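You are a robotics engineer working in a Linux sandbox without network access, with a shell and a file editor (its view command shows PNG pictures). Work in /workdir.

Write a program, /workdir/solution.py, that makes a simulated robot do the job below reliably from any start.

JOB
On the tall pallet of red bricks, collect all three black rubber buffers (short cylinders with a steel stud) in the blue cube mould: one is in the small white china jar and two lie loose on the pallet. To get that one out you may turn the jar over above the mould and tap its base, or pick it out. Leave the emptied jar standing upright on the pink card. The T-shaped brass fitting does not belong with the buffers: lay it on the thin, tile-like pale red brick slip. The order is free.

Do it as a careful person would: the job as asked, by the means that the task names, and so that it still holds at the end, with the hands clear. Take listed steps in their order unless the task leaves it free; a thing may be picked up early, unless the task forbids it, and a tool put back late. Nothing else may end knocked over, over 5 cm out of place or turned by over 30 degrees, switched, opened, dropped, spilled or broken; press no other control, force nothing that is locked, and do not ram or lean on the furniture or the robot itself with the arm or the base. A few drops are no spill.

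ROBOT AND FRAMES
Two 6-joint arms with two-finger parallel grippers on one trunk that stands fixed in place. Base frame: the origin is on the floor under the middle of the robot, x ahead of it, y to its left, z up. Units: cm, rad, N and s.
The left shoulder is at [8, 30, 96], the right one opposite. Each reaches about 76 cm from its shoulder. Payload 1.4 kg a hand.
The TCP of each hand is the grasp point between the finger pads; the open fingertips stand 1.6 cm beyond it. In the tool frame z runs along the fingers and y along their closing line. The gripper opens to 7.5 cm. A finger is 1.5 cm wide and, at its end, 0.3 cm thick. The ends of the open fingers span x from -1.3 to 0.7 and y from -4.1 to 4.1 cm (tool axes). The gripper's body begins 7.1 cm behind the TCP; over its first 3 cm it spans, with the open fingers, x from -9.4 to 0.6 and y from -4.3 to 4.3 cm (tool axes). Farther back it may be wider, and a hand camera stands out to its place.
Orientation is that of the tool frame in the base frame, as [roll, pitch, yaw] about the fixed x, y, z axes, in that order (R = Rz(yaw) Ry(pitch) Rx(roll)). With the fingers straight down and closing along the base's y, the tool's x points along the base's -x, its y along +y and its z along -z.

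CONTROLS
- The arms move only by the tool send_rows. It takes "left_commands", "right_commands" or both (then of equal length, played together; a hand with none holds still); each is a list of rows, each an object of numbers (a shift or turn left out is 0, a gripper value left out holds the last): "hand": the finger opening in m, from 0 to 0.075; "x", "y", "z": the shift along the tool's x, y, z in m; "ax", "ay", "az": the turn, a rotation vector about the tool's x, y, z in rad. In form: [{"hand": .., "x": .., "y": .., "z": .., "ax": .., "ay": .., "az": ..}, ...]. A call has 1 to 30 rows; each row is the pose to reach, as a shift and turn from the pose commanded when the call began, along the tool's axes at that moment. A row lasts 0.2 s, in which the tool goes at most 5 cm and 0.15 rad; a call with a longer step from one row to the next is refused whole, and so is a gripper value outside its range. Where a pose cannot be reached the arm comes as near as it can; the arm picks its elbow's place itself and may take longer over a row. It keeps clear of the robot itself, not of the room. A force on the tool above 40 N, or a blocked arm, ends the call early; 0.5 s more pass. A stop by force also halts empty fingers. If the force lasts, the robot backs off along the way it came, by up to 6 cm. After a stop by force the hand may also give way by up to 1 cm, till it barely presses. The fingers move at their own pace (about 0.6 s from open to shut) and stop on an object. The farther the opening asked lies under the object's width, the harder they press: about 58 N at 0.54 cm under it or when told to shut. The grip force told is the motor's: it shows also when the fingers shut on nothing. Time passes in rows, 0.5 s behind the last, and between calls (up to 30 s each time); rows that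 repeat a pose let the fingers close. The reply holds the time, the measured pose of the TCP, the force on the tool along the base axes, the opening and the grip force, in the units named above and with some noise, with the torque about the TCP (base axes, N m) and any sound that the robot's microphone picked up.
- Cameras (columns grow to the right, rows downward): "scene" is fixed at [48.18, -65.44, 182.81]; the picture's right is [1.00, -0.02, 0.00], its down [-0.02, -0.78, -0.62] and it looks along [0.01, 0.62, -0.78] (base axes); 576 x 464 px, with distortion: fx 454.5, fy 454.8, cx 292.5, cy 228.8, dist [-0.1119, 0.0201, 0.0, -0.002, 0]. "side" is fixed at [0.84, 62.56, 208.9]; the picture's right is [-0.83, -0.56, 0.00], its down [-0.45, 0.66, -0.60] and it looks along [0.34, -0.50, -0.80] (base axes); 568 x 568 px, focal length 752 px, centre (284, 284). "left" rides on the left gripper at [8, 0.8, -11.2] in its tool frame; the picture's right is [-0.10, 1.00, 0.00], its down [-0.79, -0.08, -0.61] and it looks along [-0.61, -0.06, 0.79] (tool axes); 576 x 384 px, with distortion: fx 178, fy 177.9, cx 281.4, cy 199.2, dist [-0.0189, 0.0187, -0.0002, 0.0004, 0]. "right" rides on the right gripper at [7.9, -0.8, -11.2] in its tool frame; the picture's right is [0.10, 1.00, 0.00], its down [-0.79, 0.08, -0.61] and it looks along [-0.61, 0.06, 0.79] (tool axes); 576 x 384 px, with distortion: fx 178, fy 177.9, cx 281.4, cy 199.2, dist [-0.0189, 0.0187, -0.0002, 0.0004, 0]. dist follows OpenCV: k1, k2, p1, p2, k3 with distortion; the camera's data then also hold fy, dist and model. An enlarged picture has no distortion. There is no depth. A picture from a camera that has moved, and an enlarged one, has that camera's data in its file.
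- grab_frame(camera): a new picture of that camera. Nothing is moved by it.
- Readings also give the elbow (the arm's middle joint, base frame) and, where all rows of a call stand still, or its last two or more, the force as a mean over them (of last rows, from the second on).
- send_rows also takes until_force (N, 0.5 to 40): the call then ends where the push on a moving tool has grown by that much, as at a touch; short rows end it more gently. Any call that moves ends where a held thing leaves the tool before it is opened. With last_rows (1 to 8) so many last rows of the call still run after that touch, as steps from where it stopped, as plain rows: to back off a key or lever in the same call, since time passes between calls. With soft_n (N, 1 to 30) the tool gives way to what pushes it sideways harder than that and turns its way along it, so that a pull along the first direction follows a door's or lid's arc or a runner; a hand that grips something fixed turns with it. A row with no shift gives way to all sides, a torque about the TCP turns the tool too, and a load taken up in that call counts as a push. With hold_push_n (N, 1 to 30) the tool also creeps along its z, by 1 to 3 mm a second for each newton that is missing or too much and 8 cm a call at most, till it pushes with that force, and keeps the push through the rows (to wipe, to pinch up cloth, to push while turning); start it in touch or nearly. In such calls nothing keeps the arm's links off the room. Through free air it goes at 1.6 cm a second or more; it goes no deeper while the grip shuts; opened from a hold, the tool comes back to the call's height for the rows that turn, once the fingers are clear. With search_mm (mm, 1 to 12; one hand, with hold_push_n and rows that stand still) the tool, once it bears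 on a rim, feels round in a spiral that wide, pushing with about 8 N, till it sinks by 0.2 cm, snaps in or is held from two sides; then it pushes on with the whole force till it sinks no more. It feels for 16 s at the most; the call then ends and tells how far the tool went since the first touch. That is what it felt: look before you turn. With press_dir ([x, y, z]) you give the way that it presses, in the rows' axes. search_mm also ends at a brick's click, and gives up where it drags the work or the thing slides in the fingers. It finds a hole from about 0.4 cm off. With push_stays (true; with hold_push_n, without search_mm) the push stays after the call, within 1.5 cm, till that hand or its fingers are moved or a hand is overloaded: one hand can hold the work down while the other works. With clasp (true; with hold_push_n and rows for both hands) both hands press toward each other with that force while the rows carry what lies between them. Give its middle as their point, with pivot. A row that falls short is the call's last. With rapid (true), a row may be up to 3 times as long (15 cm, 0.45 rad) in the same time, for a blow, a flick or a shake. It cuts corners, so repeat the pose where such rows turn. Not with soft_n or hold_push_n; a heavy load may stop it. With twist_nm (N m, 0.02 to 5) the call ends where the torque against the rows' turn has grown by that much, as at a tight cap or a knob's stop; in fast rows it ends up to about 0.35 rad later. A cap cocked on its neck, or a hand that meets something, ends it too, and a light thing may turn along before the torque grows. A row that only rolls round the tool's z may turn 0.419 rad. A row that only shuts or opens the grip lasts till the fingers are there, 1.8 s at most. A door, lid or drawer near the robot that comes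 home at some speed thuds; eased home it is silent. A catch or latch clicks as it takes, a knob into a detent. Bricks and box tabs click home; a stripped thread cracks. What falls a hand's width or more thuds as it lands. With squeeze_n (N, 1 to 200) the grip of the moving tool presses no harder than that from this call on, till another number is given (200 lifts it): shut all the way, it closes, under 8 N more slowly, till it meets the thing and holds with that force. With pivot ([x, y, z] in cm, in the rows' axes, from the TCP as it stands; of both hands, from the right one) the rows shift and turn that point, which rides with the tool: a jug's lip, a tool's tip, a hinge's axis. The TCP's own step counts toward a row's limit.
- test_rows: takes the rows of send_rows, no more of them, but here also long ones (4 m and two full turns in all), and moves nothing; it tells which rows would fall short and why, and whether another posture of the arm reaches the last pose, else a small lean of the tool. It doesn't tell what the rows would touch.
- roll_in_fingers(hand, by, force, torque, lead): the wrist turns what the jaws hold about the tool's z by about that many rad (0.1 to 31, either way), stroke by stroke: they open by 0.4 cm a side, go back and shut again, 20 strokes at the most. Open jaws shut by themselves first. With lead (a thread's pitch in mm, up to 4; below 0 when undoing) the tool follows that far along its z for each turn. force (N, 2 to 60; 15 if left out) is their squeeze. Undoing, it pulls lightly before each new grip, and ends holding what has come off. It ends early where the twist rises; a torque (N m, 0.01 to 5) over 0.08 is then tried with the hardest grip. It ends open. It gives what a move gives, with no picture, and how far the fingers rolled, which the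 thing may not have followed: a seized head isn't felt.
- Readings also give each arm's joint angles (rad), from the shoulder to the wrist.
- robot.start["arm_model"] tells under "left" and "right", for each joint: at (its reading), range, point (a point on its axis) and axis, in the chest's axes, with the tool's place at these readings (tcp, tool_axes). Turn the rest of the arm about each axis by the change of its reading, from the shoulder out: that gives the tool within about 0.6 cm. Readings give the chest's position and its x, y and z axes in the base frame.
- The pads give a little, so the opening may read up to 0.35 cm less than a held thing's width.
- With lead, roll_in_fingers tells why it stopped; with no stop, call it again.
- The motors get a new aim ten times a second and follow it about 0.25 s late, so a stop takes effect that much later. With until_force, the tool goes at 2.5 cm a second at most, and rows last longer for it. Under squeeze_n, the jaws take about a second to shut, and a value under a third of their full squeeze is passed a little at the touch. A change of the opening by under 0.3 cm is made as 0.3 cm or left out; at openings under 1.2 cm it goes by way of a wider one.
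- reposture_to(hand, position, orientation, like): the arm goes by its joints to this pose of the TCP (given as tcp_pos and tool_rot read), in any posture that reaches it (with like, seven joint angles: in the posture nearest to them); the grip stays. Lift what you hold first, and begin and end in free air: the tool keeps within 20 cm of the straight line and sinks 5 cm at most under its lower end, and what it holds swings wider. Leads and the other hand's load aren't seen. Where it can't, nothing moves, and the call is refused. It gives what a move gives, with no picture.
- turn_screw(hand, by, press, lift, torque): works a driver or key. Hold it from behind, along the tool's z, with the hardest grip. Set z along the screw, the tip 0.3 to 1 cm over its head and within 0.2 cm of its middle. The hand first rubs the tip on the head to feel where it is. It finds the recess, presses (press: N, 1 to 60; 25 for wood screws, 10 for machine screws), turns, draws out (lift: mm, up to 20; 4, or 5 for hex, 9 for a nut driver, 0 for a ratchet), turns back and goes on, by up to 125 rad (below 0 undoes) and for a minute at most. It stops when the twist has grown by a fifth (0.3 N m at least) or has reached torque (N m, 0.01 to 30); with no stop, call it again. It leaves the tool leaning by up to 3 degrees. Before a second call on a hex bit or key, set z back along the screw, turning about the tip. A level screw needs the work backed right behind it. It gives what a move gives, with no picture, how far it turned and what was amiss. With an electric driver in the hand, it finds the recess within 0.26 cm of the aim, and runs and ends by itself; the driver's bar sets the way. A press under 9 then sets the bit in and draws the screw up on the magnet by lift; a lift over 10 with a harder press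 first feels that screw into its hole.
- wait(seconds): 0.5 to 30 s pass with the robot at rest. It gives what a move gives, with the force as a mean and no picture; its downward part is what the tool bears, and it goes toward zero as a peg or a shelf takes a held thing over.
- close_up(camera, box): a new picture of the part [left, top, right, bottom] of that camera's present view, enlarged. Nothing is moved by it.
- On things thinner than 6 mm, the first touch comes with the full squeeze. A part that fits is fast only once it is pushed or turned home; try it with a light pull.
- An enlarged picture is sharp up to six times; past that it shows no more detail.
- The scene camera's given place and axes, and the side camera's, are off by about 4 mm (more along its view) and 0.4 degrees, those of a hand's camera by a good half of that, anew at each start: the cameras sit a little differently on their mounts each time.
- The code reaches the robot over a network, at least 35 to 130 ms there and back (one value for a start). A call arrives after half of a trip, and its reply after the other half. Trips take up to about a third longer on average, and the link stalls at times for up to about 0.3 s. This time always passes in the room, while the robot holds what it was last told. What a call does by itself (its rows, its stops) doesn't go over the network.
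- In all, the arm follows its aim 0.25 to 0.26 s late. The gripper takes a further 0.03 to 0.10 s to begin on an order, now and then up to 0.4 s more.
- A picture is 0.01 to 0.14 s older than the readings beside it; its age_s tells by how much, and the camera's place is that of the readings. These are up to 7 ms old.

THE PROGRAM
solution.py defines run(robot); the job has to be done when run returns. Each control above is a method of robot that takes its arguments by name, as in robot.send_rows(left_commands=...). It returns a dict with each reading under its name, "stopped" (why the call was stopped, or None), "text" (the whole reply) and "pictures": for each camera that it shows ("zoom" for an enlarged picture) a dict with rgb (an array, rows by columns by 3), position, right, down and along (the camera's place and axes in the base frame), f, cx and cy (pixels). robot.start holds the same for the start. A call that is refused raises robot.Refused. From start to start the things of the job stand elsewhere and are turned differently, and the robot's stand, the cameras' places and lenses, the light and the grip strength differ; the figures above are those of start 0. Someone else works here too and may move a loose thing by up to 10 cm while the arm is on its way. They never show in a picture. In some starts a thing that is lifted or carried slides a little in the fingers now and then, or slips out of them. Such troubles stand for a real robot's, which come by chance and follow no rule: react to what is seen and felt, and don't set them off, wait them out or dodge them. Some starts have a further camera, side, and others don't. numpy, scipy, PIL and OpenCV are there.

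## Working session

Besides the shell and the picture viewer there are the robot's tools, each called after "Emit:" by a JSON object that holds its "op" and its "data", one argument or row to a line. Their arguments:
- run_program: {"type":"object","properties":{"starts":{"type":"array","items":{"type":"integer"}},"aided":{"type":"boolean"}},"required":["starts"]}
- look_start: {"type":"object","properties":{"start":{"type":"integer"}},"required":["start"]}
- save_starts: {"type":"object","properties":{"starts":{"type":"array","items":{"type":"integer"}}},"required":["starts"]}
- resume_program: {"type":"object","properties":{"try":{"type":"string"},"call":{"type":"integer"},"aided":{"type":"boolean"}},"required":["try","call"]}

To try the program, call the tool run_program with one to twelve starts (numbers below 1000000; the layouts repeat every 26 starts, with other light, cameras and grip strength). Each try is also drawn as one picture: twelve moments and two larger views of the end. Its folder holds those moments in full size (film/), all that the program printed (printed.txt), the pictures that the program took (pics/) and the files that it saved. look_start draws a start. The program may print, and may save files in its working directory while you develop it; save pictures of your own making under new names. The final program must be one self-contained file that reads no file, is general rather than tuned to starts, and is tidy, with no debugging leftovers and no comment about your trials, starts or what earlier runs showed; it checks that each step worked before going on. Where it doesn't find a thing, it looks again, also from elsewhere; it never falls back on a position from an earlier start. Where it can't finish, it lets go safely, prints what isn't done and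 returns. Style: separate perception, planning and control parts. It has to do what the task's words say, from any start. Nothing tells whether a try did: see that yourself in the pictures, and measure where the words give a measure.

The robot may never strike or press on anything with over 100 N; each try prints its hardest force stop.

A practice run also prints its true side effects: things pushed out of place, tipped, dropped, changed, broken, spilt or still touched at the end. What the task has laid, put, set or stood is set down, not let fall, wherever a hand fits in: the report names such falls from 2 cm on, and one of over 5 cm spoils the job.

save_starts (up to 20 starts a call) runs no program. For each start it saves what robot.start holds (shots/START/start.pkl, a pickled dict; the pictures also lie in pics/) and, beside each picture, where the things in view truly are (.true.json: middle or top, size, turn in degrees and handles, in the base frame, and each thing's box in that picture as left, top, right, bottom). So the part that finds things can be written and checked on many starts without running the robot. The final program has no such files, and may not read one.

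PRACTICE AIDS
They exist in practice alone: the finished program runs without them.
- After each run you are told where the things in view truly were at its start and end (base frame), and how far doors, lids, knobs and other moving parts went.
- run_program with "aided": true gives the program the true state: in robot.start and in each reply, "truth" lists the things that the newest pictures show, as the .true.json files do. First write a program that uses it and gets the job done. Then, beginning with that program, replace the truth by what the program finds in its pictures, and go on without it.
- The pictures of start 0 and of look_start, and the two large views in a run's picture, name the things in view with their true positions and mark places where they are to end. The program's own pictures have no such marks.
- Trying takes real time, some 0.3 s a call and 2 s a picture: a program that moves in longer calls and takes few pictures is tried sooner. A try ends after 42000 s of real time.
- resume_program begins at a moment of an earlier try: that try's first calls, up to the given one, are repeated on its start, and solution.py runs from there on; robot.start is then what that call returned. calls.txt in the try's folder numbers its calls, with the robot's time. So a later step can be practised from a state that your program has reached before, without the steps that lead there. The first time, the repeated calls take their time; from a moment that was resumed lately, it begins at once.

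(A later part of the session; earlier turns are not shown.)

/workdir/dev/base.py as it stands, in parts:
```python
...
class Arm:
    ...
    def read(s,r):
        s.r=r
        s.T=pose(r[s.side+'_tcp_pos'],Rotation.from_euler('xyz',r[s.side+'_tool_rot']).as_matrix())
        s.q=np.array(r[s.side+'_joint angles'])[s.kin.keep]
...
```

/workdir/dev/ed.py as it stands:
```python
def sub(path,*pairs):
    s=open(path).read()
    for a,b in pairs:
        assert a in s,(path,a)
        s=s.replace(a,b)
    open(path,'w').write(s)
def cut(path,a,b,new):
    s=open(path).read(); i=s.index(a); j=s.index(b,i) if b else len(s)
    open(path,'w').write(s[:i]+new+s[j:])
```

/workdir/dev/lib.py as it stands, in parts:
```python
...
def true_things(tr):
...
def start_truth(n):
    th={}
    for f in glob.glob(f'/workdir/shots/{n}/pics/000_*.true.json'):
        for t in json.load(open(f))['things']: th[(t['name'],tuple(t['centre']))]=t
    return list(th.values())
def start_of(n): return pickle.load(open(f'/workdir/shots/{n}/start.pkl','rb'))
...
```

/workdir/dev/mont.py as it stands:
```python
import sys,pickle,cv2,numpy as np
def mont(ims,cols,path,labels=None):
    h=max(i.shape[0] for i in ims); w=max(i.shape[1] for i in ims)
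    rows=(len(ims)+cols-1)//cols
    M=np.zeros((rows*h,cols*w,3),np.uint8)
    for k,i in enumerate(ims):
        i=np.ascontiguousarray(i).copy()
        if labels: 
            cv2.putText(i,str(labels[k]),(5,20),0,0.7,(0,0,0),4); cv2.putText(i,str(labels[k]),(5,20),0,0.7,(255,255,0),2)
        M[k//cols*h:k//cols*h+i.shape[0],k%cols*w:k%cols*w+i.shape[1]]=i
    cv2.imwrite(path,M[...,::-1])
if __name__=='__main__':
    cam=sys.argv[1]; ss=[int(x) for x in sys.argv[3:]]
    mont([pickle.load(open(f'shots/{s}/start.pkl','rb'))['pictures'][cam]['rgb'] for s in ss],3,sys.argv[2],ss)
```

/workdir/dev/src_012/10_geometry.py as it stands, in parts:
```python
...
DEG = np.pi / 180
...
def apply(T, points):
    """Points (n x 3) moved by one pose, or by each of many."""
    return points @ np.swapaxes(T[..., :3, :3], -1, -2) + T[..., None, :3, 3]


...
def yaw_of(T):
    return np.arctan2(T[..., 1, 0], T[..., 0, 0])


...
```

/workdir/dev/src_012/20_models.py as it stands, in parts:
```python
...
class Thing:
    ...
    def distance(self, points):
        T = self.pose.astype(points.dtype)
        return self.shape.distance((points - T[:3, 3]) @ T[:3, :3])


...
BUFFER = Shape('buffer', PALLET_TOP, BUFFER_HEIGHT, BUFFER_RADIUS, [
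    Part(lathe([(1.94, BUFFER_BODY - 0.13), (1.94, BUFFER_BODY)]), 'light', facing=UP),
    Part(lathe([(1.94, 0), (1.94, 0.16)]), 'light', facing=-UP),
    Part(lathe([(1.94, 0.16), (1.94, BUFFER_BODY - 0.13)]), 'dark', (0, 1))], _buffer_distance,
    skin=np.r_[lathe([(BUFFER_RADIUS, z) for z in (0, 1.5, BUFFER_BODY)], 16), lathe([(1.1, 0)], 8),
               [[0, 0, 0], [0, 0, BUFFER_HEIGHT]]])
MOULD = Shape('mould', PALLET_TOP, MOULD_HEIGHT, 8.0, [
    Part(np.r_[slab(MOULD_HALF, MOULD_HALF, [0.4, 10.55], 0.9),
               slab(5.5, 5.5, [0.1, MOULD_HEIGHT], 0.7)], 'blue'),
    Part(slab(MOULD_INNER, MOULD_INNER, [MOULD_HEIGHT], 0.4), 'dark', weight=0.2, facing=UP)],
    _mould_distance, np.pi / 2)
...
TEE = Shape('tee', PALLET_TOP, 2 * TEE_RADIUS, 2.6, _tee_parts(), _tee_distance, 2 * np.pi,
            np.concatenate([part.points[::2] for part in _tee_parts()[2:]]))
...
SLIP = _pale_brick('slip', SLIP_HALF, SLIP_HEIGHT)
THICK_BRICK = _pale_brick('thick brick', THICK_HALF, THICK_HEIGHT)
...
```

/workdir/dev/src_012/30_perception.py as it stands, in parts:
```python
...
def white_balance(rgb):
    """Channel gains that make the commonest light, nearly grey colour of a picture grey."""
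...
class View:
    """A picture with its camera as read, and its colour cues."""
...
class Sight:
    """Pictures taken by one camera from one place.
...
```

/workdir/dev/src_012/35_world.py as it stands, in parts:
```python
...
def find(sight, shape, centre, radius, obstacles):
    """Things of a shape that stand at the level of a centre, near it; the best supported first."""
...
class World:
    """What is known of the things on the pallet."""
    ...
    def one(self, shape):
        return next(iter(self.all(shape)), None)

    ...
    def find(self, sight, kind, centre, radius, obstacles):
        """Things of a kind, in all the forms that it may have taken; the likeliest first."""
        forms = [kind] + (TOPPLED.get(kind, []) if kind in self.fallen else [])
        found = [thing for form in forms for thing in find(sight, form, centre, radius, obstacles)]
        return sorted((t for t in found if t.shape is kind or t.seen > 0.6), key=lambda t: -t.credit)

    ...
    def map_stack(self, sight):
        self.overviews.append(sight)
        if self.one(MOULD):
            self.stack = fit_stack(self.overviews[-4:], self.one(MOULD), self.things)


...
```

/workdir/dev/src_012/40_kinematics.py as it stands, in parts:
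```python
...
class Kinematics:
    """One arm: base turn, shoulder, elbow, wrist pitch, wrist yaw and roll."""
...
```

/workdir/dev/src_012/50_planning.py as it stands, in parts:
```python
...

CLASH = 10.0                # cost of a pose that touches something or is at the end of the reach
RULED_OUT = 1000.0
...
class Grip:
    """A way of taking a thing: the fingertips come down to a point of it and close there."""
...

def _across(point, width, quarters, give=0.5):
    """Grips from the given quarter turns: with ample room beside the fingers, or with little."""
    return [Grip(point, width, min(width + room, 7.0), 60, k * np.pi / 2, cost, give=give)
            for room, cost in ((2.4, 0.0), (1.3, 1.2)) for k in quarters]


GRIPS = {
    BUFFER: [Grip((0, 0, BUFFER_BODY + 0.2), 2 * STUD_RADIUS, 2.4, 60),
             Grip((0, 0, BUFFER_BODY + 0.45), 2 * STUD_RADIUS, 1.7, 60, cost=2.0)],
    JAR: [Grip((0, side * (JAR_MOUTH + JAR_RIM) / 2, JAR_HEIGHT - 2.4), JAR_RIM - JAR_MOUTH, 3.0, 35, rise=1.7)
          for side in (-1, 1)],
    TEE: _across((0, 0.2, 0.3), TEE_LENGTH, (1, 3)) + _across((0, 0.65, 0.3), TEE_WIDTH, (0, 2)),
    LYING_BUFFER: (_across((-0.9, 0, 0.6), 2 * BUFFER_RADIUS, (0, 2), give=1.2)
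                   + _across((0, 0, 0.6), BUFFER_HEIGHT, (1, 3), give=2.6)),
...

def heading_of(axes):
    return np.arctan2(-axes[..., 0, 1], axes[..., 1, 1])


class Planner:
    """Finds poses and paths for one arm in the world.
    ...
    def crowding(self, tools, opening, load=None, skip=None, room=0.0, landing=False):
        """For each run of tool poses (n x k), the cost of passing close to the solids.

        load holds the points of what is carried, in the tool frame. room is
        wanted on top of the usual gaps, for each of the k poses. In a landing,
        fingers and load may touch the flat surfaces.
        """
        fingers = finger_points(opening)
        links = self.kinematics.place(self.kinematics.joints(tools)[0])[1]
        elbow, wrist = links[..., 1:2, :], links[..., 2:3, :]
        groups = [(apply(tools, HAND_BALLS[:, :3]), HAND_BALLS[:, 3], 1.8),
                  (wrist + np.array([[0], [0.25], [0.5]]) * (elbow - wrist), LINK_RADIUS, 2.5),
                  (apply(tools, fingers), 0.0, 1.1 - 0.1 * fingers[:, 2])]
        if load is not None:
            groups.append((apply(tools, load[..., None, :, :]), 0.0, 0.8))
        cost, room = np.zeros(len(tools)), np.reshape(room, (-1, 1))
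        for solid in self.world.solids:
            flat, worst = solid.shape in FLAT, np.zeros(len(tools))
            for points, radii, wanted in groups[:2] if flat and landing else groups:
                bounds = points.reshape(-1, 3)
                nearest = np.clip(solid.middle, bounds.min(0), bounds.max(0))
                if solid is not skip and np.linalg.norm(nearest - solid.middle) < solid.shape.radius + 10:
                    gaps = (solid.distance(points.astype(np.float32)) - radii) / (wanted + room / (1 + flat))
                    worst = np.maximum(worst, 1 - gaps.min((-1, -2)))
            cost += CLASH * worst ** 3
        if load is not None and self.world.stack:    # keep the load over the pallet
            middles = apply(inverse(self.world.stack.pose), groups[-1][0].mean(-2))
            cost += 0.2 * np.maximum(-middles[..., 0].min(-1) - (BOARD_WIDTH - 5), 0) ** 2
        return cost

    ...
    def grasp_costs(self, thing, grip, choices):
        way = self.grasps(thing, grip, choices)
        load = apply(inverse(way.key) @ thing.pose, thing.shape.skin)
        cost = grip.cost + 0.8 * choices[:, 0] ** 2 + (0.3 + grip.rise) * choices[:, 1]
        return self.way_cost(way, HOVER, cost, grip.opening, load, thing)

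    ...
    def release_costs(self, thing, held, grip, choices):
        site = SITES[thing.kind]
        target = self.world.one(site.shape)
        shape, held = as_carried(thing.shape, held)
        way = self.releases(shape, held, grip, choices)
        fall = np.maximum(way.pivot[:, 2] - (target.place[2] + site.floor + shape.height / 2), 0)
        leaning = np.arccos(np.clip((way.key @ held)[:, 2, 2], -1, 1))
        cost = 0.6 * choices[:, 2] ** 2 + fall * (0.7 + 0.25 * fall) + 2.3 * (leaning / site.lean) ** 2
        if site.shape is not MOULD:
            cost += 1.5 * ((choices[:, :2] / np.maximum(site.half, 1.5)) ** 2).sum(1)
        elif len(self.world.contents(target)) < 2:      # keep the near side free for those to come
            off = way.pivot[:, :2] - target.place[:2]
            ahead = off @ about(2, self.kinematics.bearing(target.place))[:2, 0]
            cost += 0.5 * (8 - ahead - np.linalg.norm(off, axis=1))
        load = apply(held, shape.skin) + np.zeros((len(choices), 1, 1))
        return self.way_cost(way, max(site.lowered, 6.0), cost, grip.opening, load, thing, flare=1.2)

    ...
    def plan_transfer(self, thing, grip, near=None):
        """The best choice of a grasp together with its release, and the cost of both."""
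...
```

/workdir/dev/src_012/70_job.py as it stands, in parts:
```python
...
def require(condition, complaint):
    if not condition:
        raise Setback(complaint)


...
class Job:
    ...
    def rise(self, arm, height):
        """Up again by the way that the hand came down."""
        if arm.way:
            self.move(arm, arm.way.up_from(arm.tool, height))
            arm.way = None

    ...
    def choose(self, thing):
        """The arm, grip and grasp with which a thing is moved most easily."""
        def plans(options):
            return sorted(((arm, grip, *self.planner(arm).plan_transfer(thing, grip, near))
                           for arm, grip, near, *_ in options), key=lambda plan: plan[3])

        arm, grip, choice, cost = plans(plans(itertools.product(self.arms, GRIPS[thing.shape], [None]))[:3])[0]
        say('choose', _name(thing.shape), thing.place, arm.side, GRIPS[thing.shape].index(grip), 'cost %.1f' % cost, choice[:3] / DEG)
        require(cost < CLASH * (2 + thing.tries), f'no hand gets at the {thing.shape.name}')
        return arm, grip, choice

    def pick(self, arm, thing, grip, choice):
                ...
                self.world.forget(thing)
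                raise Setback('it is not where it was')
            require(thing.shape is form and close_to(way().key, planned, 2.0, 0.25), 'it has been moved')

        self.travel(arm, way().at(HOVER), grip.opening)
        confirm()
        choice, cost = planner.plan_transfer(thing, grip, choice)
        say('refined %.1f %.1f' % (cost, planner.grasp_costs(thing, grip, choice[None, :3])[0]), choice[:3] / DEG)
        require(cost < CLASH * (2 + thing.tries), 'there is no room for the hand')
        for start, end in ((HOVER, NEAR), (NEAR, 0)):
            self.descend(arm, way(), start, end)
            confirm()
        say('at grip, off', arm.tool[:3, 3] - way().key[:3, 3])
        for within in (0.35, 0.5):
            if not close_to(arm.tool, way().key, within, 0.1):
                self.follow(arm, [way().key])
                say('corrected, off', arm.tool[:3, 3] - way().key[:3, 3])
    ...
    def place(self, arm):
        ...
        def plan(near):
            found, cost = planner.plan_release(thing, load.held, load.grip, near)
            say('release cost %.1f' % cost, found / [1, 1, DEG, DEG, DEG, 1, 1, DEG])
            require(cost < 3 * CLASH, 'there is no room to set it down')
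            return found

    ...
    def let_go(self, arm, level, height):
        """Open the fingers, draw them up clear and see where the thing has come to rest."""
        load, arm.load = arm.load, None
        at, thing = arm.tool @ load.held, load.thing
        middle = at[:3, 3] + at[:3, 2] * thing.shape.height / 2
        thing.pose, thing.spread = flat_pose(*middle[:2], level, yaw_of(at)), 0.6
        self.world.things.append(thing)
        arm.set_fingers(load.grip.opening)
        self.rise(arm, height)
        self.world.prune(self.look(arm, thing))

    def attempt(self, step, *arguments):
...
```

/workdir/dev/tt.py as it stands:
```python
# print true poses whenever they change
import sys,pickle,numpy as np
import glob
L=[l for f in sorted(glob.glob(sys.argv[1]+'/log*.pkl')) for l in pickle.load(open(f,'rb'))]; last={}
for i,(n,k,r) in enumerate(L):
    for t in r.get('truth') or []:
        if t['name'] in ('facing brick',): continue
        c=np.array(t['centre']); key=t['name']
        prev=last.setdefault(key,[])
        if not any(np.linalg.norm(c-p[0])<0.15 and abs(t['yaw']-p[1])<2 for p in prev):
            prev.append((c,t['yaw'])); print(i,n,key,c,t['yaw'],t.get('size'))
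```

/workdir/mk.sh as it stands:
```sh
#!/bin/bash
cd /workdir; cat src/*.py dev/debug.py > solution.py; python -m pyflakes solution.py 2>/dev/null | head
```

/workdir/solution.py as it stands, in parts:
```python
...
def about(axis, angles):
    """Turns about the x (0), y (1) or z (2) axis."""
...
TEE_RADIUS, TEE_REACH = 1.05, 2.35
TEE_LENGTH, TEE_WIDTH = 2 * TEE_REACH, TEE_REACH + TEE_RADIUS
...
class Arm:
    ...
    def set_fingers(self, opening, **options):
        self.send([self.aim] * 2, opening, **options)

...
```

```bash
cd /workdir && cat dev/p1.py dev/lib.py; ls shots | tr '\n' ' '; python dev/tt.py runs/010_start20 | grep -v "rubber" | tail -15; python dev/tt.py runs/011_start17 | grep -v "rubber" | tail -15
```

```text
exec(open('/workdir/dev/lib.py').read())
for n in map(int,sys.argv[1:]):
    st=start_of(n); W=World(); W.things=true_things(start_truth(n))
    for cam in ('scene','side'):
        if cam in st['pictures']:
            pic=st['pictures'][cam]; v=View(pic,white_balance(pic['rgb'])); s=Sight([v],v.camera)
            if not W.one(THICK_BRICK) and W.one(SLIP): W.things+=[t for t in find(s,SLIP,W.one(SLIP).place,30,[]) if t.shape is THICK_BRICK][:1]
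            W.map_stack(s)
    K={s:Kinematics(st['arm_model'][s],np.array(st['chest position'])) for s in ('left','right')}
    print('==',n,[t.name for t in W.lacking()],'stack',W.stack.place[:2],'%.0f'%(yaw_of(W.stack.pose)/DEG),'mould in stack',apply(inverse(W.stack.pose),W.one(MOULD).place[None])[0][:2])
    B=sorted(W.all(BUFFER),key=lambda t:(-t.place[2].round(),t.place[0]))
    for t in B[:1]+W.all(JAR)+B[1:]+W.all(TEE):
        site=SITES[t.shape]; tg=W.one(site.shape)
        if not tg: continue
        res=[]; t0=time.time()
        for s in K:
            P=Planner(K[s],lambda T:T,W)
            for g in GRIPS[t.shape]:
                c,tot=P.plan_transfer(t,g); res.append((tot,s,g,c,P))
        tot,s,g,c,P=min(res,key=lambda r:r[0]); t1=time.time()
        c,tot=P.plan_transfer(t,g,c); c=c[:3]; gc=P.grasp_costs(t,g,c[None])[0]
        w=P.grasps(t,g,c[None]).select(0); held=inverse(w.key)@t.pose; W.things.remove(t)
        c2,tot2=P.plan_release(t,held,g)
        w2=P.releases(t.shape,held,g,c2[None]).select(0)
        print('%-6s'%t.shape.name,t.place[:2].round(),s[0],GRIPS[t.shape].index(g),'cost %.1f g %.1f r %.1f'%(tot,gc,tot2),'sw %.0f tilt %.0f rate %.1f'%tuple(c/DEG),'| xy',c2[:2].round(1),(c2[2:5]/DEG).round(),'lift %.1f lean %.1f rate %.1f'%(c2[5],c2[6],c2[7]/DEG),'t %.0f %.0f'%(t1-t0,time.time()-t1))
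        t.pose=flat_pose(*w2.pivot[:2],tg.place[2]+site.floor,yaw_of(w2.key@held)); W.things.append(t)
import sys,glob,pickle,json,time; sys.path.insert(0,'/workdir/dev')
for _f in sorted(glob.glob('/workdir/src/*.py')): exec(compile(open(_f).read(),_f,'exec'))
from mont import mont
np.set_printoptions(precision=2,suppress=True,linewidth=200)
KIND={'rubber buffer':BUFFER,'empty cube mould':MOULD,'cube mould':MOULD,'sugar bowl':JAR,'index card':CARD,'brass tee':TEE,'brick slip':SLIP}
def true_things(tr):
    out=[]
    for t in tr:
        sh=KIND.get(t['name'])
        if t['name']=='facing brick' and t['centre'][2]>106: sh=THICK_BRICK
        if sh is None: continue
        T=flat_pose(t['centre'][0],t['centre'][1],t['foot_top_z'][0],t['yaw']*DEG)
        if sh is TEE: T=T@pose([0,-0.65,0])
        out.append(Thing(sh,T))
    return out
def draw(sight,view,things,S=1.0,col=(255,0,0),im=None):
    if im is None:
        im=view.rgb.copy(); m=np.isfinite(view.screen); im[m]=im[m]*0.7+np.array([0,60,0])
        im=cv2.resize(im,None,fx=S,fy=S)
    cam=sight.camera(view)
    for t in things:
        for pts,n,cue in outline_samples(cam,t):
            px,d=view.project(apply(t.pose,pts),cam)
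            for p in px:
                if abs(p).max()<1e4: cv2.circle(im,(int((p[0]+.5)*S),int((p[1]+.5)*S)),1,col,-1)
    return im
def tool_of(r,side): return pose(r[side+'_tcp_pos'],Rotation.from_euler('xyz',r[side+'_tool_rot']).as_matrix())
def load_sights(path,start):
    L=pickle.load(open(path,'rb')); st=pickle.load(open(f'/workdir/shots/{start}/start.pkl','rb'))
    out=[]
    for l in L[1:]:
        side=l[1]; g=white_balance(st['pictures'][side]['rgb'])
        pic=list(l[2]['pictures'].values())[0]
        if len(l)==4:
            T=tool_of(l[3],side); masks=[apply(T,b) for b in hand_blocks(l[3][side+'_gripper_width'])]
            s=Sight([View(pic,g,masks)],T); s.tag=l[0]; s.side=side; s.truth=l[2]['truth']; s.q=np.array(l[3][side+'_joint angles']); out.append(s)
        else: s.views.append(View(pic,g,masks))
    return out
def start_truth(n):
    th={}
    for f in glob.glob(f'/workdir/shots/{n}/pics/000_*.true.json'):
        for t in json.load(open(f))['things']: th[(t['name'],tuple(t['centre']))]=t
    return list(th.values())
def start_of(n): return pickle.load(open(f'/workdir/shots/{n}/start.pkl','rb'))
def load_log(d): return [l for f in sorted(glob.glob(d+'/log*.pkl')) for l in pickle.load(open(f,'rb'))]
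def replay(d):
    """hand sights of a run: Sight with .side .truth .opening .n"""
    L=load_log(d); st=L[0][2]; last=st; out=[]
    G={s:white_balance(p['rgb']) for s,p in st['pictures'].items()}
    for i,(n,k,r) in enumerate(L):
        if 'left_tcp_pos' in r: last=r
        if n=='grab_frame' and k['camera'] in ('left','right'):
            side=k['camera']; T=tool_of(last,side); w=last[side+'_gripper_width']; masks=[apply(T,b) for b in hand_blocks(w)]
            s=Sight([View(r['pictures'][side],G[side],masks)],T); s.side=side; s.truth=r.get('truth'); s.opening=w; s.n=i; out.append(s)
        elif n=='close_up' and k['camera'] in ('left','right'):
            s.views.append(View(r['pictures']['zoom'],G[side],masks))
    return out
SHAPES={s.name+('' if s.usual is None else str(TOPPLED[s.usual].index(s)+1)):s for s in globals().copy().values() if isinstance(s,Shape)}
def states(d):
    """n -> (world, sight, spread, focus, camera name, truth) before each observe"""
    L=load_log('/workdir/runs/'+d); st=L[0][2]; out={}; pics=[]; truth=None; last=st
    G={s:white_balance(p['rgb']) for s,p in st['pictures'].items()}
    for n,k,r in L:
        if 'left_tcp_pos' in r: last=r
        if n=='grab_frame': cam=k['camera']; pics=[r['pictures'][cam]]; truth=r.get('truth')
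        elif n=='close_up': pics.append(r['pictures']['zoom'])
        elif n=='state':
            def make(r=r,pics=pics,cam=cam,truth=truth,last=last):
                W=World(); focus=None
                for name,T,sp,f in r['things']:
                    W.things.append(Thing(SHAPES[name],T,spread=sp))
                    if f: focus=W.things[-1]
                if r['stack'] is not None: W.stack=Thing(STACK,r['stack'])
                views=[View(p,G[cam]) for p in pics]
                for v,s in zip(views,r['screens']):
                    s=cv2.imdecode(s,0).astype(np.float32); s[s>=250]=np.inf; v.screen=s
                s=Sight(views,r['mount'],r['error']); s.cam=cam; s.truth=truth; s.last=last
                return W,s,r['spread'],focus
            out[r['n']]=make
    return out
0 1 10 11 12 13 14 15 16 17 18 19 2 20 21 22 23 24 25 26 27 28 29 3 30 31 32 33 34 35 36 37 38 39 4 5 6 7 8 9 
```

```bash
cd /workdir && cp -r src dev/src_013 && cat > dev/p2.py <<'EOF'
exec(open('/workdir/dev/lib.py').read())
for n in map(int,sys.argv[1:]):
    st=start_of(n); W=World(); W.things=true_things(start_truth(n))
    for cam in ('scene','side'):
        if cam in st['pictures']:
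            pic=st['pictures'][cam]; v=View(pic,white_balance(pic['rgb'])); s=Sight([v],v.camera)
            if not W.one(THICK_BRICK) and W.one(SLIP): W.things+=[t for t in find(s,SLIP,W.one(SLIP).place,30,[]) if t.shape is THICK_BRICK][:1]
            W.map_stack(s)
    K={s:Kinematics(st['arm_model'][s],np.array(st['chest position'])) for s in ('left','right')}
    t=W.one(TEE)
    if not t or not W.one(SLIP): print(n,'no tee'); continue
    W.things=[x for x in W.things if x.shape is not BUFFER]
    m=W.one(MOULD)
    print('==',n,'tee',t.place,'yaw %.0f'%(yaw_of(t.pose)/DEG),'mould',m.place,'yaw %.0f'%(yaw_of(m.pose)/DEG),'gap %.1f'%m.distance(apply(t.pose,TEE.skin)).min())
    extra=_across((0,1.5,0.3),2.1,(1,3))+_across((1.75,0,0.3),2.1,(0,2))+_across((-1.75,0,0.3),2.1,(0,2))
    res=[]
    for s in K:
        P=Planner(K[s],lambda T:T,W)
        for i,g in enumerate(GRIPS[TEE]+extra):
            c,tot=P.plan_transfer(t,g); res.append((tot,s,i,g,c,P))
    for tot,s,i,g,c,P in sorted(res,key=lambda r:r[0])[:4]:
        print('  ',s,i,'%.1f'%tot,'g %.1f'%P.grasp_costs(t,g,c[None,:3])[0],(c[:3]/DEG).round(1))
EOF
python dev/p2.py 17 20 & python dev/p2.py 5 11 ; wait
```

```text
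== 5 tee [49.3  20.35 94.5 ] yaw -113 mould [50.1  9.6 94.5] yaw 94 gap 2.4
   left 10 7.5 g 3.8 [-14.7  50.7   0.7]
   left 8 9.3 g 5.8 [-24.5  50.8   0. ]
   left 2 10.7 g 7.6 [-31.8  49.5   2.6]
   left 0 13.8 g 11.2 [-32.5  51.5   0.6]
== 11 tee [45.2  15.75 94.5 ] yaw 113 mould [47.6 -0.1 94.5] yaw 9 gap 7.7
   right 9 2.2 g 0.5 [11.6 49.1  1.7]
   left 13 3.1 g 0.5 [ 2.1 49.6  0.9]
   right 1 3.4 g 0.8 [29.4 44.3  2.4]
   left 9 3.5 g 0.4 [-6.  49.2  1.1]
== 17 tee [47.82  5.05 94.5 ] yaw 178 mould [46.5 -5.  94.5] yaw 96 gap 1.6
   right 15 7.3 g 6.3 [-6.5 49.8  0. ]
   left 15 9.3 g 6.4 [10.9 49.5  1.3]
   right 13 10.6 g 9.4 [ 8.9 50.1  0.7]
   left 8 11.8 g 6.8 [-23.8  49.    2.6]
== 20 tee [43.33 14.31 94.5 ] yaw 41 mould [41.6  4.9 94.5] yaw 91 gap 1.3
   left 9 1.5 g 0.5 [-8.8 48.9  0.9]
   left 11 2.5 g 1.6 [-3.7 49.2  0.5]
   left 3 8.3 g 7.0 [-4.9 49.5  0. ]
   left 1 9.5 g 8.4 [-19.1  51.9   1. ]
```

```bash
cd /workdir && sed -i 's/^    extra=.*/    extra=_across((0,2.15,0.3),2.1,(3,))+_across((2.15,0,0.3),2.1,(2,))+_across((-2.15,0,0.3),2.1,(0,))/' dev/p2.py && (python dev/p2.py 17 20 & python dev/p2.py 5 ; wait); grep -n "tee" runs/011_start17/trace.txt | sed -n 1,3p | cut -c1-200; sed -n 136,178p runs/011_start17/trace.txt | cut -c1-200
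```

```text
== 5 tee [49.3  20.35 94.5 ] yaw -113 mould [50.1  9.6 94.5] yaw 94 gap 2.4
   left 2 10.7 g 7.6 [-31.8  49.5   2.6]
   left 0 13.8 g 11.2 [-32.5  51.5   0.6]
   left 5 25.3 g 19.3 [-25.6   7.4   2. ]
   left 7 26.2 g 20.0 [11.3  6.6  1.5]
== 17 tee [47.82  5.05 94.5 ] yaw 178 mould [46.5 -5.  94.5] yaw 96 gap 1.6
   right 11 6.5 g 5.8 [ 5.2 49.3  0.5]
   right 10 9.0 g 7.7 [-2.5 50.2  0.1]
   left 11 9.0 g 6.0 [10.6 49.4  1.7]
   left 10 10.5 g 7.7 [-3.9 50.   1.4]
== 20 tee [43.33 14.31 94.5 ] yaw 41 mould [41.6  4.9 94.5] yaw 91 gap 1.3
   left 8 1.4 g 0.3 [-3.7 49.4  0.2]
   left 9 2.6 g 1.6 [ 7.5 48.5  0.9]
   left 3 8.3 g 7.0 [-4.9 49.5  0. ]
   left 1 9.5 g 8.4 [-19.1  51.9   1. ]
5:#1 overview None None mou:1.0/0.97 jar:0.9/0.82 sli:1.0/0.99 thi:1.0/0.77 car:1.0/1.00 tee:1.0/0.91 buf:1.0/0.90 buf:1.0/0.88 
8:#2 look l tcp [ 37.7  15.9 116.6] err [-1.5  0.4  0.8  1.2 -0.9 -0.5] mou:1.0/0.93 jar:0.6/0.84 sli:0.6/0.97 thi:0.4/0.48 car:0.9/1.00 tee:1.0/0.95 buf:1.0/0.98 buf:1.0/0.91 
9:#3 survey l tcp [ 37.7  15.9 116.6] err [-1.5  0.4  0.8  1.2 -0.9 -0.5] mou:1.0/0.93 jar:0.6/0.84 sli:0.6/0.97 thi:0.4/0.48 car:0.9/1.00 tee:1.0/0.95 buf:1.0/0.98 buf:1.0/0.91 
choose tee [46.77  6.26 94.5 ] left 2 cost 21.7 [-16.87  36.43   2.07]
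SETBACK transfer no hand gets at the tee
choose tee [46.77  6.26 94.5 ] left 2 cost 21.7 [-16.87  36.43   2.07]
   send 86 t=302.2 rows 10 l aim-read [ 0.08  0.05 -0.44 -0.03  0.64 -0.56] F [1.5, 0.2, 2.4] w 6.0 0.0   
      miss [-0.08  0.01 -0.41  0.12  0.04  0.55]
#27 look l tcp [ 46.5   7.5 105. ] err [-1.2  0.1  0.2  1.3 -1.3 -0.7] mou:0.7/0.83 sli:0.3/0.85 thi:0.2/0.79 *tee:0.8/0.90 buf:0.9/0.95 [46.87  6.21 94.5 ]
refined 27.1 24.0 [-3.83 37.34  1.68]
   send 89 t=309.6 rows 10 l aim-read [-0.1  -0.11 -0.29  0.32  0.51 -0.23] F [-10.7, 3.3, -4.6] w 6.0 0.0   
      miss [ 0.04  0.04  0.19 -0.05 -0.18 -0.47]
#28 look l tcp [47.   6.9 99.5] err [-1.3  0.3  0.1  1.3 -2.3 -0.7] mou:0.4/0.75 *tee:0.8/0.74 buf:1.0/0.94 [46.85  6.2  94.5 ]
   send 92 t=311.6 rows 5 l aim-read [ 0.16 -0.09 -0.84  0.47  0.47 -0.24] F [-2.2, 2.7, 0.3] w 5.98 0.2   
      miss [-0.31 -0.    0.56 -0.15  0.26  0.28]
#29 look l tcp [46.7  6.4 96.9] err [-1.1  0.3 -0.   1.6 -1.9 -0.1] *tee:0.7/0.64 buf:1.0/0.89 [46.82  6.29 94.5 ]
at grip, off [-0.19 -0.2   0.42]
   send 95 t=313.7 rows 2 l aim-read [ 0.44  0.04 -0.61 -0.35 -0.1  -0.44] F [-7.1, 1.3, -0.3] w 5.98 0.1   
      miss [-0.16  0.02 -0.17  0.2   0.58  0.22]
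corrected, off [-0.16  0.02 -0.17]
   send 96 t=315.1 rows 2 l aim-read [ 0.06  0.06 -0.55  0.08  0.51 -0.13] F [-5.1, 1.3, 0.0] w 4.66 40.7   
gripped 4.66
   send 97 t=318.1 rows 12 l aim-read [-0.02  0.04  1.14 -1.22 -1.18  0.19] F [1.1, -1.3, -1.7] w 4.62 39.7   
      miss [ 0.03  0.03 -1.3   1.01  1.33  0.13]
   send 98 t=319.1 rows 2 l aim-read [ 0.05  0.09  1.25 -1.23 -1.11  0.29] F [1.1, -0.7, -1.6] w 4.62 39.9   
      miss [-0.15 -0.01  0.3  -0.07 -0.26 -0.13]
release cost 3.2 [ 5.34  0.26 27.89 40.47 -7.62  0.    0.48  0.34]
   send 99 t=326.6 rows 19 l aim-read [ 0.07 -0.35 -0.08 -0.69 -0.62  0.19] F [-0.4, 0.5, 1.0] w 4.62 39.4   
      miss [ 0.02  0.16  0.15  0.    0.32 -0.24]
held [-0.83  0.13  1.45  5.24  3.89  3.97] 4.62
#30 look l tcp [ 58.6  -5.8 114.5] err [-1.3 -0.2  0.3  0.9 -0.5 -0.8] *sli:0.7/0.86 thi:0.4/0.85 [ 67.11  -8.84 105.7 ]
release cost 2.5 [ 4.54  0.04 24.16 34.88 -3.5   0.    0.31  0.94]
   send 102 t=330.2 rows 7 l aim-read [ 0.32 -0.04  0.1  -0.66 -0.32 -0.08] F [-11.0, 9.8, -6.7] w 4.62 39.4   
      miss [-0.13 -0.04  0.23 -0.27 -0.35  0.08]
held [-0.36  0.25  0.66 -0.77 14.57  1.47] 4.62
#31 look l tcp [ 59.9  -6.7 110.8] err [-1.3 -0.3  0.2  1.5 -0.5 -0.7] *sli:0.3/1.00 [ 67.14  -8.67 105.7 ]
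   send 105 t=333.3 rows 11 l aim-read [ 0.23 -0.3  -0.32 -0.28  0.04 -0.32] F [-5.3, 5.4, -2.8] w 4.62 39.3   
      miss [ 0.1   0.24  0.46 -0.31 -0.41  0.17]
at release, off [0.13 0.21 0.32] 4.62
   send 106 t=334.1 rows 1 l aim-read [-0.   -0.52 -0.78  0.16  0.44 -0.41] F [-4.3, 5.5, -0.4] w 4.62 39.2   
      miss [-0.03 -0.12  0.45 -0.43 -0.37 -0.17]
corrected, off [ 0.01 -0.14  0.31]
   send 107 t=336.2 rows 2 l aim-read [-0.09 -0.71 -0.79  0.16  0.47 -0.58] F [0.1, -0.4, -0.6] w 6.02 0.0   
   send 108 t=338.6 rows 9 l aim-read [-0.35  0.04  0.75 -0.38 -0.63  0.14] F [4.7, -2.6, 1.1] w 6.02 0.0   
      miss [ 0.1  -0.39 -0.88  0.57  0.42 -0.23]
#32 look l tcp [ 58.5  -6.  114.2] err [-1.2 -0.1  0.2  1.5 -1.  -0.7] sli:0.2/1.00 *tee:0.4/1.00 [ 62.3   -7.22 107.5 ]
```

```bash
cd /workdir && python - <<'EOF'
exec(open('dev/ed.py').read())
sub('src/50_planning.py',
('''def _across(point, width, quarters, give=0.5):
    """Grips from the given quarter turns: with ample room beside the fingers, or with little."""
    return [Grip(point, width, min(width + room, 7.0), 60, k * np.pi / 2, cost, give=give)
            for room, cost in ((2.4, 0.0), (1.3, 1.2)) for k in quarters]
''','''def _across(point, width, quarters, give=0.5, cost=0.0):
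    """Grips from the given quarter turns: with ample room beside the fingers, or with little."""
    return [Grip(point, width, min(width + room, 7.0), 60, k * np.pi / 2, cost + tightness, give=give)
            for room, tightness in ((2.4, 0.0), (1.3, 1.2)) for k in quarters]


def _socket_grips():
    """Grips on one end of the tee, for where there is no room on both sides of it."""
    return [grip for k in range(3) for grip in
            _across(about(2, k * np.pi / 2) @ [2.1, 0, 0.3], 2 * TEE_RADIUS, [k + 2], cost=5.0)]
'''),
('''_across((0, 0.65, 0.3), TEE_WIDTH, (0, 2)),
    LYING''','''_across((0, 0.65, 0.3), TEE_WIDTH, (0, 2)) + _socket_grips(),
    LYING'''),
('CLASH = 10.0                # cost of a pose that touches something or is at the end of the reach',
 'CLASH = 10.0                # cost of a pose that all but touches something or is at the end of the reach'),
('cost += CLASH * worst ** 3','cost += CLASH * (worst ** 3 + (worst > 1))'),
('''        cost = 0.6 * choices[:, 2] ** 2 + fall * (0.7 + 0.25 * fall) + 2.3 * (leaning / site.lean) ** 2
''','''        cost = 0.6 * choices[:, 2] ** 2 + fall * np.minimum(0.7 + 0.25 * fall, 1.3) + 2.3 * (leaning / site.lean) ** 2
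'''),
('''def heading_of(axes):''','''def bearable(cost, thing):
    """Whether a plan will do; after failed tries also one in which the hand grazes something."""
    return cost < 2 * CLASH * min(1 + thing.tries, 3)


def heading_of(axes):'''))
sub('src/70_job.py',
("require(cost < CLASH * (2 + thing.tries), f'no hand","require(bearable(cost, thing), f'no hand"),
("require(cost < CLASH * (2 + thing.tries), 'there is","require(bearable(cost, thing), 'there is"),
("require(cost < 3 * CLASH, 'there is no room to set it down')","require(cost < 2.2 * CLASH, 'there is no room to set it down')"),
('''        arm.set_fingers(load.grip.opening)
        self.rise(arm, height)''','''        arm.set_fingers(load.grip.opening)
        if arm.opening < load.grip.opening - 0.3:       # they bear on something that must not come along
            arm.set_fingers(max(arm.opening - 0.35, 0.0))
        self.rise(arm, height)'''))
EOF
cat > dev/sock.py <<'EOF'


# ---- development only: only the tee, by a socket ----
_undone = Job.undone
Job.undone = lambda self: [t for t in _undone(self) if t.kind is TEE]
GRIPS[TEE] = GRIPS[TEE][8:]
EOF
./mk.sh; cat dev/sock.py >> solution.py
```

```text
(no output)
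```

Emit:
{"op": "run_program", "data": {
  "starts": [17,20,11,22],
  "aided": true
}}

```text
start 17: the program ran to its end; ended at 96 s after 39 calls; force stops 0; side effects: none; picture: runs/014_start17/film.png
truly, at the start (base frame, cm): rubber buffer middle [48.6, -19.9, 97.7], turned 96.0 degrees; empty cube mould middle [46.5, -5.0, 99.9], turned 96.0 degrees; rubber buffer middle [41.8, 14.6, 96.9], turned 21.0 degrees; rubber buffer middle [60.7, 19.4, 96.9], turned -13.0 degrees; sugar bowl middle [48.6, -19.9, 97.7], turned 96.0 degrees; index card middle [47.9, -40.1, 94.6], turned 94.0 degrees; brass tee middle [47.8, 4.4, 95.5], turned 178.0 degrees; brick slip middle [67.6, -9.3, 106.6], turned 158.0 degrees; facing brick middle [65.6, 6.1, 100.0], turned -174.0 degrees; facing brick middle [68.6, -26.9, 100.1], turned -174.0 degrees; facing brick middle [69.3, -33.3, 100.0], turned -174.0 degrees; facing brick middle [68.2, -20.2, 100.1], turned -174.0 degrees; facing brick middle [67.3, -13.7, 100.1], turned -174.0 degrees; facing brick middle [65.9, -0.6, 100.0], turned -174.0 degrees; facing brick middle [70.3, -39.9, 100.1], turned -174.0 degrees; facing brick middle [68.8, -26.3, 108.5], turned -172.0 degrees
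truly, at the end (base frame, cm): rubber buffer middle [48.6, -19.9, 97.7], turned 96.0 degrees; empty cube mould middle [46.5, -5.0, 99.9], turned 96.0 degrees; rubber buffer middle [41.8, 14.6, 96.9], turned 21.0 degrees; rubber buffer middle [60.7, 19.4, 96.9], turned -13.0 degrees; sugar bowl middle [48.6, -19.9, 97.7], turned 96.0 degrees; index card middle [47.9, -40.1, 94.6], turned 94.0 degrees; brass tee middle [67.3, -9.8, 108.5], turned -155.0 degrees; brick slip middle [67.6, -9.3, 106.6], turned 158.0 degrees; facing brick middle [68.8, -26.3, 108.5], turned -172.0 degrees; facing brick middle [69.3, -33.3, 100.0], turned -174.0 degrees; facing brick middle [68.6, -26.9, 100.1], turned -174.0 degrees; facing brick middle [70.3, -39.9, 100.1], turned -174.0 degrees; facing brick middle [68.2, -20.2, 100.1], turned -174.0 degrees; facing brick middle [70.6, -46.5, 100.1], turned -174.0 degrees; facing brick middle [67.3, -13.7, 100.1], turned -174.0 degrees
Done.

start 20: the program ran to its end; ended at 105 s after 43 calls; force stops 0; side effects: none; picture: runs/014_start20/film.png
truly, at the start (base frame, cm): rubber buffer middle [42.4, -10.1, 97.7], turned 91.0 degrees; empty cube mould middle [41.6, 4.9, 99.9], turned 91.0 degrees; rubber buffer middle [38.3, 25.2, 96.9], turned -131.0 degrees; rubber buffer middle [47.1, 22.8, 96.9], turned 180.0 degrees; sugar bowl middle [42.4, -10.1, 97.7], turned 91.0 degrees; index card middle [41.2, -26.4, 94.6], turned 80.0 degrees; brass tee middle [42.9, 14.8, 95.5], turned 41.0 degrees; brick slip middle [62.2, -1.2, 106.6], turned 153.0 degrees; facing brick middle [61.5, 14.4, 100.0], turned -179.0 degrees; facing brick middle [61.3, 7.7, 100.0], turned -179.0 degrees; facing brick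 middle [62.6, -45.1, 100.1], turned -179.0 degrees; facing brick middle [62.2, -38.4, 100.1], turned -179.0 degrees; facing brick middle [62.7, -51.6, 100.1], turned -179.0 degrees; facing brick middle [62.4, -31.9, 100.1], turned -179.0 degrees; facing brick middle [62.9, -58.3, 100.1], turned -179.0 degrees; facing brick middle [61.8, 1.2, 100.1], turned -179.0 degrees
truly, at the end (base frame, cm): rubber buffer middle [42.4, -10.1, 97.7], turned 91.0 degrees; empty cube mould middle [42.2, 4.8, 99.9], turned 88.0 degrees; rubber buffer middle [38.3, 25.2, 96.9], turned -131.0 degrees; rubber buffer middle [47.1, 22.8, 96.9], turned 180.0 degrees; sugar bowl middle [42.4, -10.1, 97.7], turned 91.0 degrees; index card middle [41.2, -26.4, 94.6], turned 80.0 degrees; brass tee middle [61.7, -0.8, 108.5], turned 63.0 degrees; brick slip middle [62.2, -1.2, 106.6], turned 153.0 degrees; facing brick middle [62.4, -31.9, 100.1], turned -179.0 degrees; facing brick middle [62.2, -38.4, 100.1], turned -179.0 degrees; facing brick middle [62.1, -18.2, 108.5], turned -177.0 degrees; facing brick middle [62.0, -25.2, 100.0], turned -179.0 degrees; facing brick middle [62.6, -45.1, 100.1], turned -179.0 degrees; facing brick middle [61.8, -18.7, 100.1], turned -179.0 degrees; facing brick middle [62.7, -51.6, 100.1], turned -179.0 degrees; facing brick middle [61.5, 14.4, 100.0], turned -179.0 degrees
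Done.

start 11: the program ran to its end; ended at 99 s after 40 calls; force stops 0; side effects: none; picture: runs/014_start11/film.png
truly, at the start (base frame, cm): rubber buffer middle [50.3, -12.9, 97.7], turned 95.0 degrees; empty cube mould middle [47.6, -0.1, 99.9], turned 9.0 degrees; rubber buffer middle [45.3, 25.7, 96.9], turned 173.0 degrees; rubber buffer middle [53.4, 25.1, 96.9], turned -130.0 degrees; sugar bowl middle [50.3, -12.9, 97.7], turned 95.0 degrees; index card middle [51.1, -28.7, 94.6], turned -70.0 degrees; brass tee middle [44.6, 15.5, 95.5], turned 113.0 degrees; brick slip middle [69.5, -2.6, 106.6], turned 157.0 degrees; facing brick middle [67.6, 12.8, 100.0], turned -175.0 degrees; facing brick middle [70.9, -26.6, 100.0], turned -175.0 degrees; facing brick middle [70.3, -20.2, 100.1], turned -175.0 degrees; facing brick middle [71.9, -33.2, 100.1], turned -175.0 degrees; facing brick middle [67.9, 6.2, 100.0], turned -175.0 degrees; facing brick middle [72.1, -39.8, 100.1], turned -175.0 degrees; facing brick middle [69.9, -13.5, 100.1], turned -175.0 degrees
truly, at the end (base frame, cm): rubber buffer middle [50.3, -12.9, 97.7], turned 95.0 degrees; empty cube mould middle [47.6, -0.1, 99.9], turned 9.0 degrees; rubber buffer middle [45.3, 25.7, 96.9], turned 173.0 degrees; rubber buffer middle [53.4, 25.1, 96.9], turned -130.0 degrees; sugar bowl middle [50.3, -12.9, 97.7], turned 95.0 degrees; index card middle [51.1, -28.7, 94.6], turned -70.0 degrees; brass tee middle [68.2, -2.2, 108.5], turned 111.0 degrees; brick slip middle [69.5, -2.6, 106.6], turned 157.0 degrees; facing brick middle [70.5, -19.6, 108.5], turned -173.0 degrees; facing brick middle [70.9, -26.6, 100.0], turned -175.0 degrees; facing brick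 middle [71.9, -33.2, 100.1], turned -175.0 degrees; facing brick middle [70.3, -20.2, 100.1], turned -175.0 degrees; facing brick middle [72.1, -39.8, 100.1], turned -175.0 degrees; facing brick middle [69.9, -13.5, 100.1], turned -175.0 degrees
Done.

start 22: the program ran to its end; ended at 126 s after 39 calls; force stops 0; side effects: brass tee tipped; picture: runs/014_start22/film.png
truly, at the start (base frame, cm): rubber buffer middle [51.5, -4.5, 97.7], turned 86.0 degrees; empty cube mould middle [52.1, 10.5, 99.9], turned 86.0 degrees; rubber buffer middle [49.9, 35.7, 96.9], turned -167.0 degrees; rubber buffer middle [59.1, 34.5, 96.9], turned -91.0 degrees; sugar bowl middle [51.5, -4.5, 97.7], turned 86.0 degrees; index card middle [48.5, -18.4, 94.6], turned -88.0 degrees; brass tee middle [56.4, 22.0, 95.5], turned 129.0 degrees; brick slip middle [72.0, 2.4, 106.6], turned 148.0 degrees; facing brick middle [68.5, -34.7, 100.1], turned 176.0 degrees; facing brick middle [69.3, -28.2, 100.1], turned 175.0 degrees; facing brick middle [68.2, -41.3, 100.1], turned 175.0 degrees; facing brick middle [69.5, -21.5, 100.0], turned 176.0 degrees; facing brick middle [67.6, -47.9, 100.1], turned 176.0 degrees; facing brick middle [69.9, -15.0, 100.1], turned 175.0 degrees
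truly, at the end (base frame, cm): rubber buffer middle [51.5, -4.5, 97.7], turned 86.0 degrees; empty cube mould middle [52.1, 10.5, 99.9], turned 86.0 degrees; rubber buffer middle [49.9, 35.7, 96.9], turned -167.0 degrees; rubber buffer middle [59.1, 34.5, 96.9], turned -91.0 degrees; sugar bowl middle [51.5, -4.5, 97.7], turned 86.0 degrees; index card middle [48.5, -18.4, 94.6], turned -88.0 degrees; brass tee middle [56.3, 22.3, 96.8], turned -135.0 degrees; brick slip middle [72.0, 2.4, 106.6], turned 148.0 degrees; facing brick middle [68.5, -34.7, 100.1], turned 176.0 degrees; facing brick middle [68.2, -41.3, 100.1], turned 175.0 degrees; facing brick middle [69.3, -28.2, 100.1], turned 175.0 degrees; facing brick middle [67.6, -47.9, 100.1], turned 176.0 degrees; facing brick middle [69.5, -21.5, 100.0], turned 176.0 degrees; facing brick middle [70.3, -14.5, 108.5], turned 177.0 degrees; facing brick middle [67.3, -54.5, 100.1], turned 176.0 degrees
pick: it slipped out of the fingers
transfer: the tee is not in its place
transfer: no hand gets at the tee
transfer: no hand gets at the tee
transfer: no hand gets at the tee
transfer: no hand gets at the tee
transfer: no hand gets at the tee
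Not done: tee not in its place
```

```bash
cd /workdir && grep -v "send\|miss" runs/014_start22/trace.txt | cut -c1-220; grep "choose\|refined\|gripped\|held" runs/014_start{17,20,11}/trace.txt
```

```text
#1 overview None None tee:1.0/0.88 buf:1.0/0.98 buf:1.0/0.95 
#2 look l tcp [ 40.5  17.8 115.2] err [ 0.4  0.2 -0.5 -0.7  3.7 -1.5] tee:1.0/0.98 buf:1.0/0.92 buf:0.9/0.92 
#3 survey l tcp [ 40.5  17.8 115.2] err [ 0.4  0.2 -0.5 -0.7  3.7 -1.5] tee:1.0/0.98 buf:1.0/0.92 buf:0.9/0.92 mou:1.0/0.60 buf:1.0/0.74 
#4 look r tcp [ 39.5 -16.4 116.4] err [ 0.1 -1.3  0.6 -1.2  1.2  0.5] buf:1.0/0.68 mou:0.9/0.85 buf:1.0/0.16 
#5 survey r tcp [ 39.5 -16.4 116.4] err [ 0.1 -1.3  0.6 -1.2  1.2  0.5] buf:1.0/0.68 mou:0.9/0.85 jar:1.0/0.93 car:1.0/0.79 
#6 overview None None buf:0.9/0.55 buf:1.0/0.64 mou:0.9/0.87 jar:1.0/1.00 car:1.0/1.00 buf:0.3/1.00 sli:1.0/0.77 thi:1.0/0.67 
lacking []
choose tee [57.32 21.56 94.5 ] left 0 cost 7.5 [-9.52 39.29  0.22]
#7 look l tcp [ 55.9  22.8 104.9] err [ 0.8 -0.7 -1.   1.   4.  -0.7] *tee:1.0/0.98 buf:0.2/0.84 mou:0.8/0.89 car:0.1/0.86 sli:0.3/0.60 thi:0.1/0.91 [57.09 21.84 94.5 ]
refined 7.2 5.4 [-6.73 40.14  0.29]
#8 look l tcp [55.5 23.7 99.1] err [ 0.9 -0.8 -1.  -0.4  2.6 -1.2] *tee:1.0/0.98 buf:0.8/0.91 mou:0.6/0.82 car:0.2/0.33 sli:0.1/0.00 [57.24 21.95 94.5 ]
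#9 look l tcp [55.7 24.  96.7] err [ 0.9 -0.7 -1.  -0.5  2.6 -1.1] *tee:0.8/1.00 buf:0.8/0.84 mou:0.5/0.83 car:0.1/0.00 [57.22 22.   94.5 ]
at grip, off [ 0.14 -0.01  0.26]
gripped 1.78
LOST tee [ 55.79  24.17 104.53] 0.0
SETBACK pick it slipped out of the fingers
SETBACK transfer the tee is not in its place
#10 overview None None buf:1.0/0.98 buf:1.0/0.95 mou:1.0/0.40 buf:0.2/0.00 sli:1.0/0.97 thi:1.0/0.57 tee:1.0/0.95 car:0.9/0.00 
#11 look l tcp [ 41.2  21.4 115.8] err [ 0.9 -0.6 -1.1  1.6  4.6 -0.8] buf:1.0/0.91 buf:1.0/0.93 mou:0.9/0.96 buf:1.0/0.68 sli:0.6/0.88 thi:0.5/0.71 tee2:1.0/0.99 car:1.0/0.91 
#12 survey l tcp [ 41.2  21.4 115.8] err [ 0.9 -0.6 -1.1  1.6  4.6 -0.8] buf:1.0/0.91 buf:1.0/0.93 mou:0.9/0.96 buf:1.0/0.68 sli:0.6/0.88 thi:0.5/0.71 tee2:1.0/0.99 car:1.0/0.91 
#13 look r tcp [ 38.5 -14.9 115.5] err [-0.1 -1.3  0.2 -0.7  1.2  0.2] buf:1.0/0.80 mou:0.9/0.92 buf:1.0/0.01 sli:0.8/0.85 thi:0.5/0.67 car:1.0/1.00 
#14 survey r tcp [ 38.5 -14.9 115.5] err [-0.1 -1.3  0.2 -0.7  1.2  0.2] buf:1.0/0.80 mou:0.9/0.92 sli:0.8/0.85 thi:0.5/0.67 car:1.0/1.00 jar:1.0/0.88 
#15 overview None None buf:1.0/0.58 buf:1.0/0.65 mou:0.8/0.82 sli:0.8/0.97 thi:1.0/0.71 car:1.0/1.00 jar:1.0/0.99 buf:0.6/0.68 
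lacking []
choose tee2 [57.05 22.03 94.5 ] left 5 cost 185.0 [20.63 63.52  2.04]
SETBACK transfer no hand gets at the tee
choose tee2 [57.05 22.03 94.5 ] left 5 cost 185.0 [20.63 63.52  2.04]
SETBACK transfer no hand gets at the tee
choose tee2 [57.05 22.03 94.5 ] left 5 cost 185.0 [20.63 63.52  2.04]
SETBACK transfer no hand gets at the tee
choose tee2 [57.05 22.03 94.5 ] left 5 cost 185.0 [20.63 63.52  2.04]
SETBACK transfer no hand gets at the tee
choose tee2 [57.05 22.03 94.5 ] left 5 cost 185.0 [20.63 63.52  2.04]
SETBACK transfer no hand gets at the tee
#16 overview None None buf:1.0/0.98 buf:1.0/0.95 mou:0.8/0.13 sli:1.0/0.96 thi:1.0/0.59 tee2:1.0/0.92 car:0.9/0.00 jar:0.8/0.29 buf:0.0/0.00 
#17 look l tcp [ 41.3  21.2 115.8] err [ 1.  -0.5 -1.2  1.5  4.5 -1.1] buf:1.0/0.93 buf:1.0/0.93 mou:0.8/0.95 sli:0.6/0.89 thi:0.6/0.66 tee2:1.0/0.98 car:0.9/0.98 jar:0.8/0.83 
#18 survey l tcp [ 41.3  21.2 115.8] err [ 1.  -0.5 -1.2  1.5  4.5 -1.1] buf:1.0/0.93 buf:1.0/0.93 mou:0.8/0.95 sli:0.6/0.89 thi:0.6/0.66 tee2:1.0/0.98 car:0.9/0.98 jar:0.8/0.83 
#19 look r tcp [ 38.6 -15.1 115.8] err [-0.2 -1.3 -0.  -0.6  0.8  0.2] buf:1.0/0.70 mou:0.8/0.91 sli:0.8/0.83 thi:0.6/0.65 car:1.0/1.00 jar:1.0/0.86 buf:0.3/0.38 
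#20 survey r tcp [ 38.6 -15.1 115.8] err [-0.2 -1.3 -0.  -0.6  0.8  0.2] buf:1.0/0.70 mou:0.8/0.91 sli:0.8/0.83 thi:0.6/0.65 car:1.0/1.00 jar:1.0/0.86 buf:0.3/0.38 
lacking []
runs/014_start17/trace.txt:choose tee [46.79  6.14 94.5 ] right 1 cost 8.6 [-4.66 48.91  0.12]
runs/014_start17/trace.txt:refined 9.8 9.4 [ 3.08 48.76  0.12]
runs/014_start17/trace.txt:gripped 1.94
runs/014_start17/trace.txt:held [-0.03 -0.06 -0.02 -4.36  1.3  -0.38] 1.94
runs/014_start17/trace.txt:held [ 0.11  0.07  0.08  0.22  2.15 -3.05] 1.94
runs/014_start20/trace.txt:choose tee [42.7  14.59 94.5 ] left 2 cost 6.0 [-1.87 49.08  0.62]
runs/014_start20/trace.txt:refined 5.8 5.3 [ 3.25 49.1   0.43]
runs/014_start20/trace.txt:gripped 1.91
runs/014_start20/trace.txt:held [ 0.12 -0.21  0.07  6.62 -8.39 11.09] 1.91
runs/014_start20/trace.txt:held [ 0.    0.09  0.01 -7.47 10.41  2.98] 1.91
runs/014_start11/trace.txt:choose tee [45.47 15.1  94.5 ] right 2 cost 6.2 [-1.21 49.29  0.34]
runs/014_start11/trace.txt:refined 6.3 5.3 [-1.48 49.09  0.3 ]
runs/014_start11/trace.txt:gripped 1.92
runs/014_start11/trace.txt:held [-0.17  0.02 -0.13  4.79 -0.91  2.59] 1.92
runs/014_start11/trace.txt:held [ 0.02 -0.05  0.02  0.46  0.55  0.37] 1.92
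```

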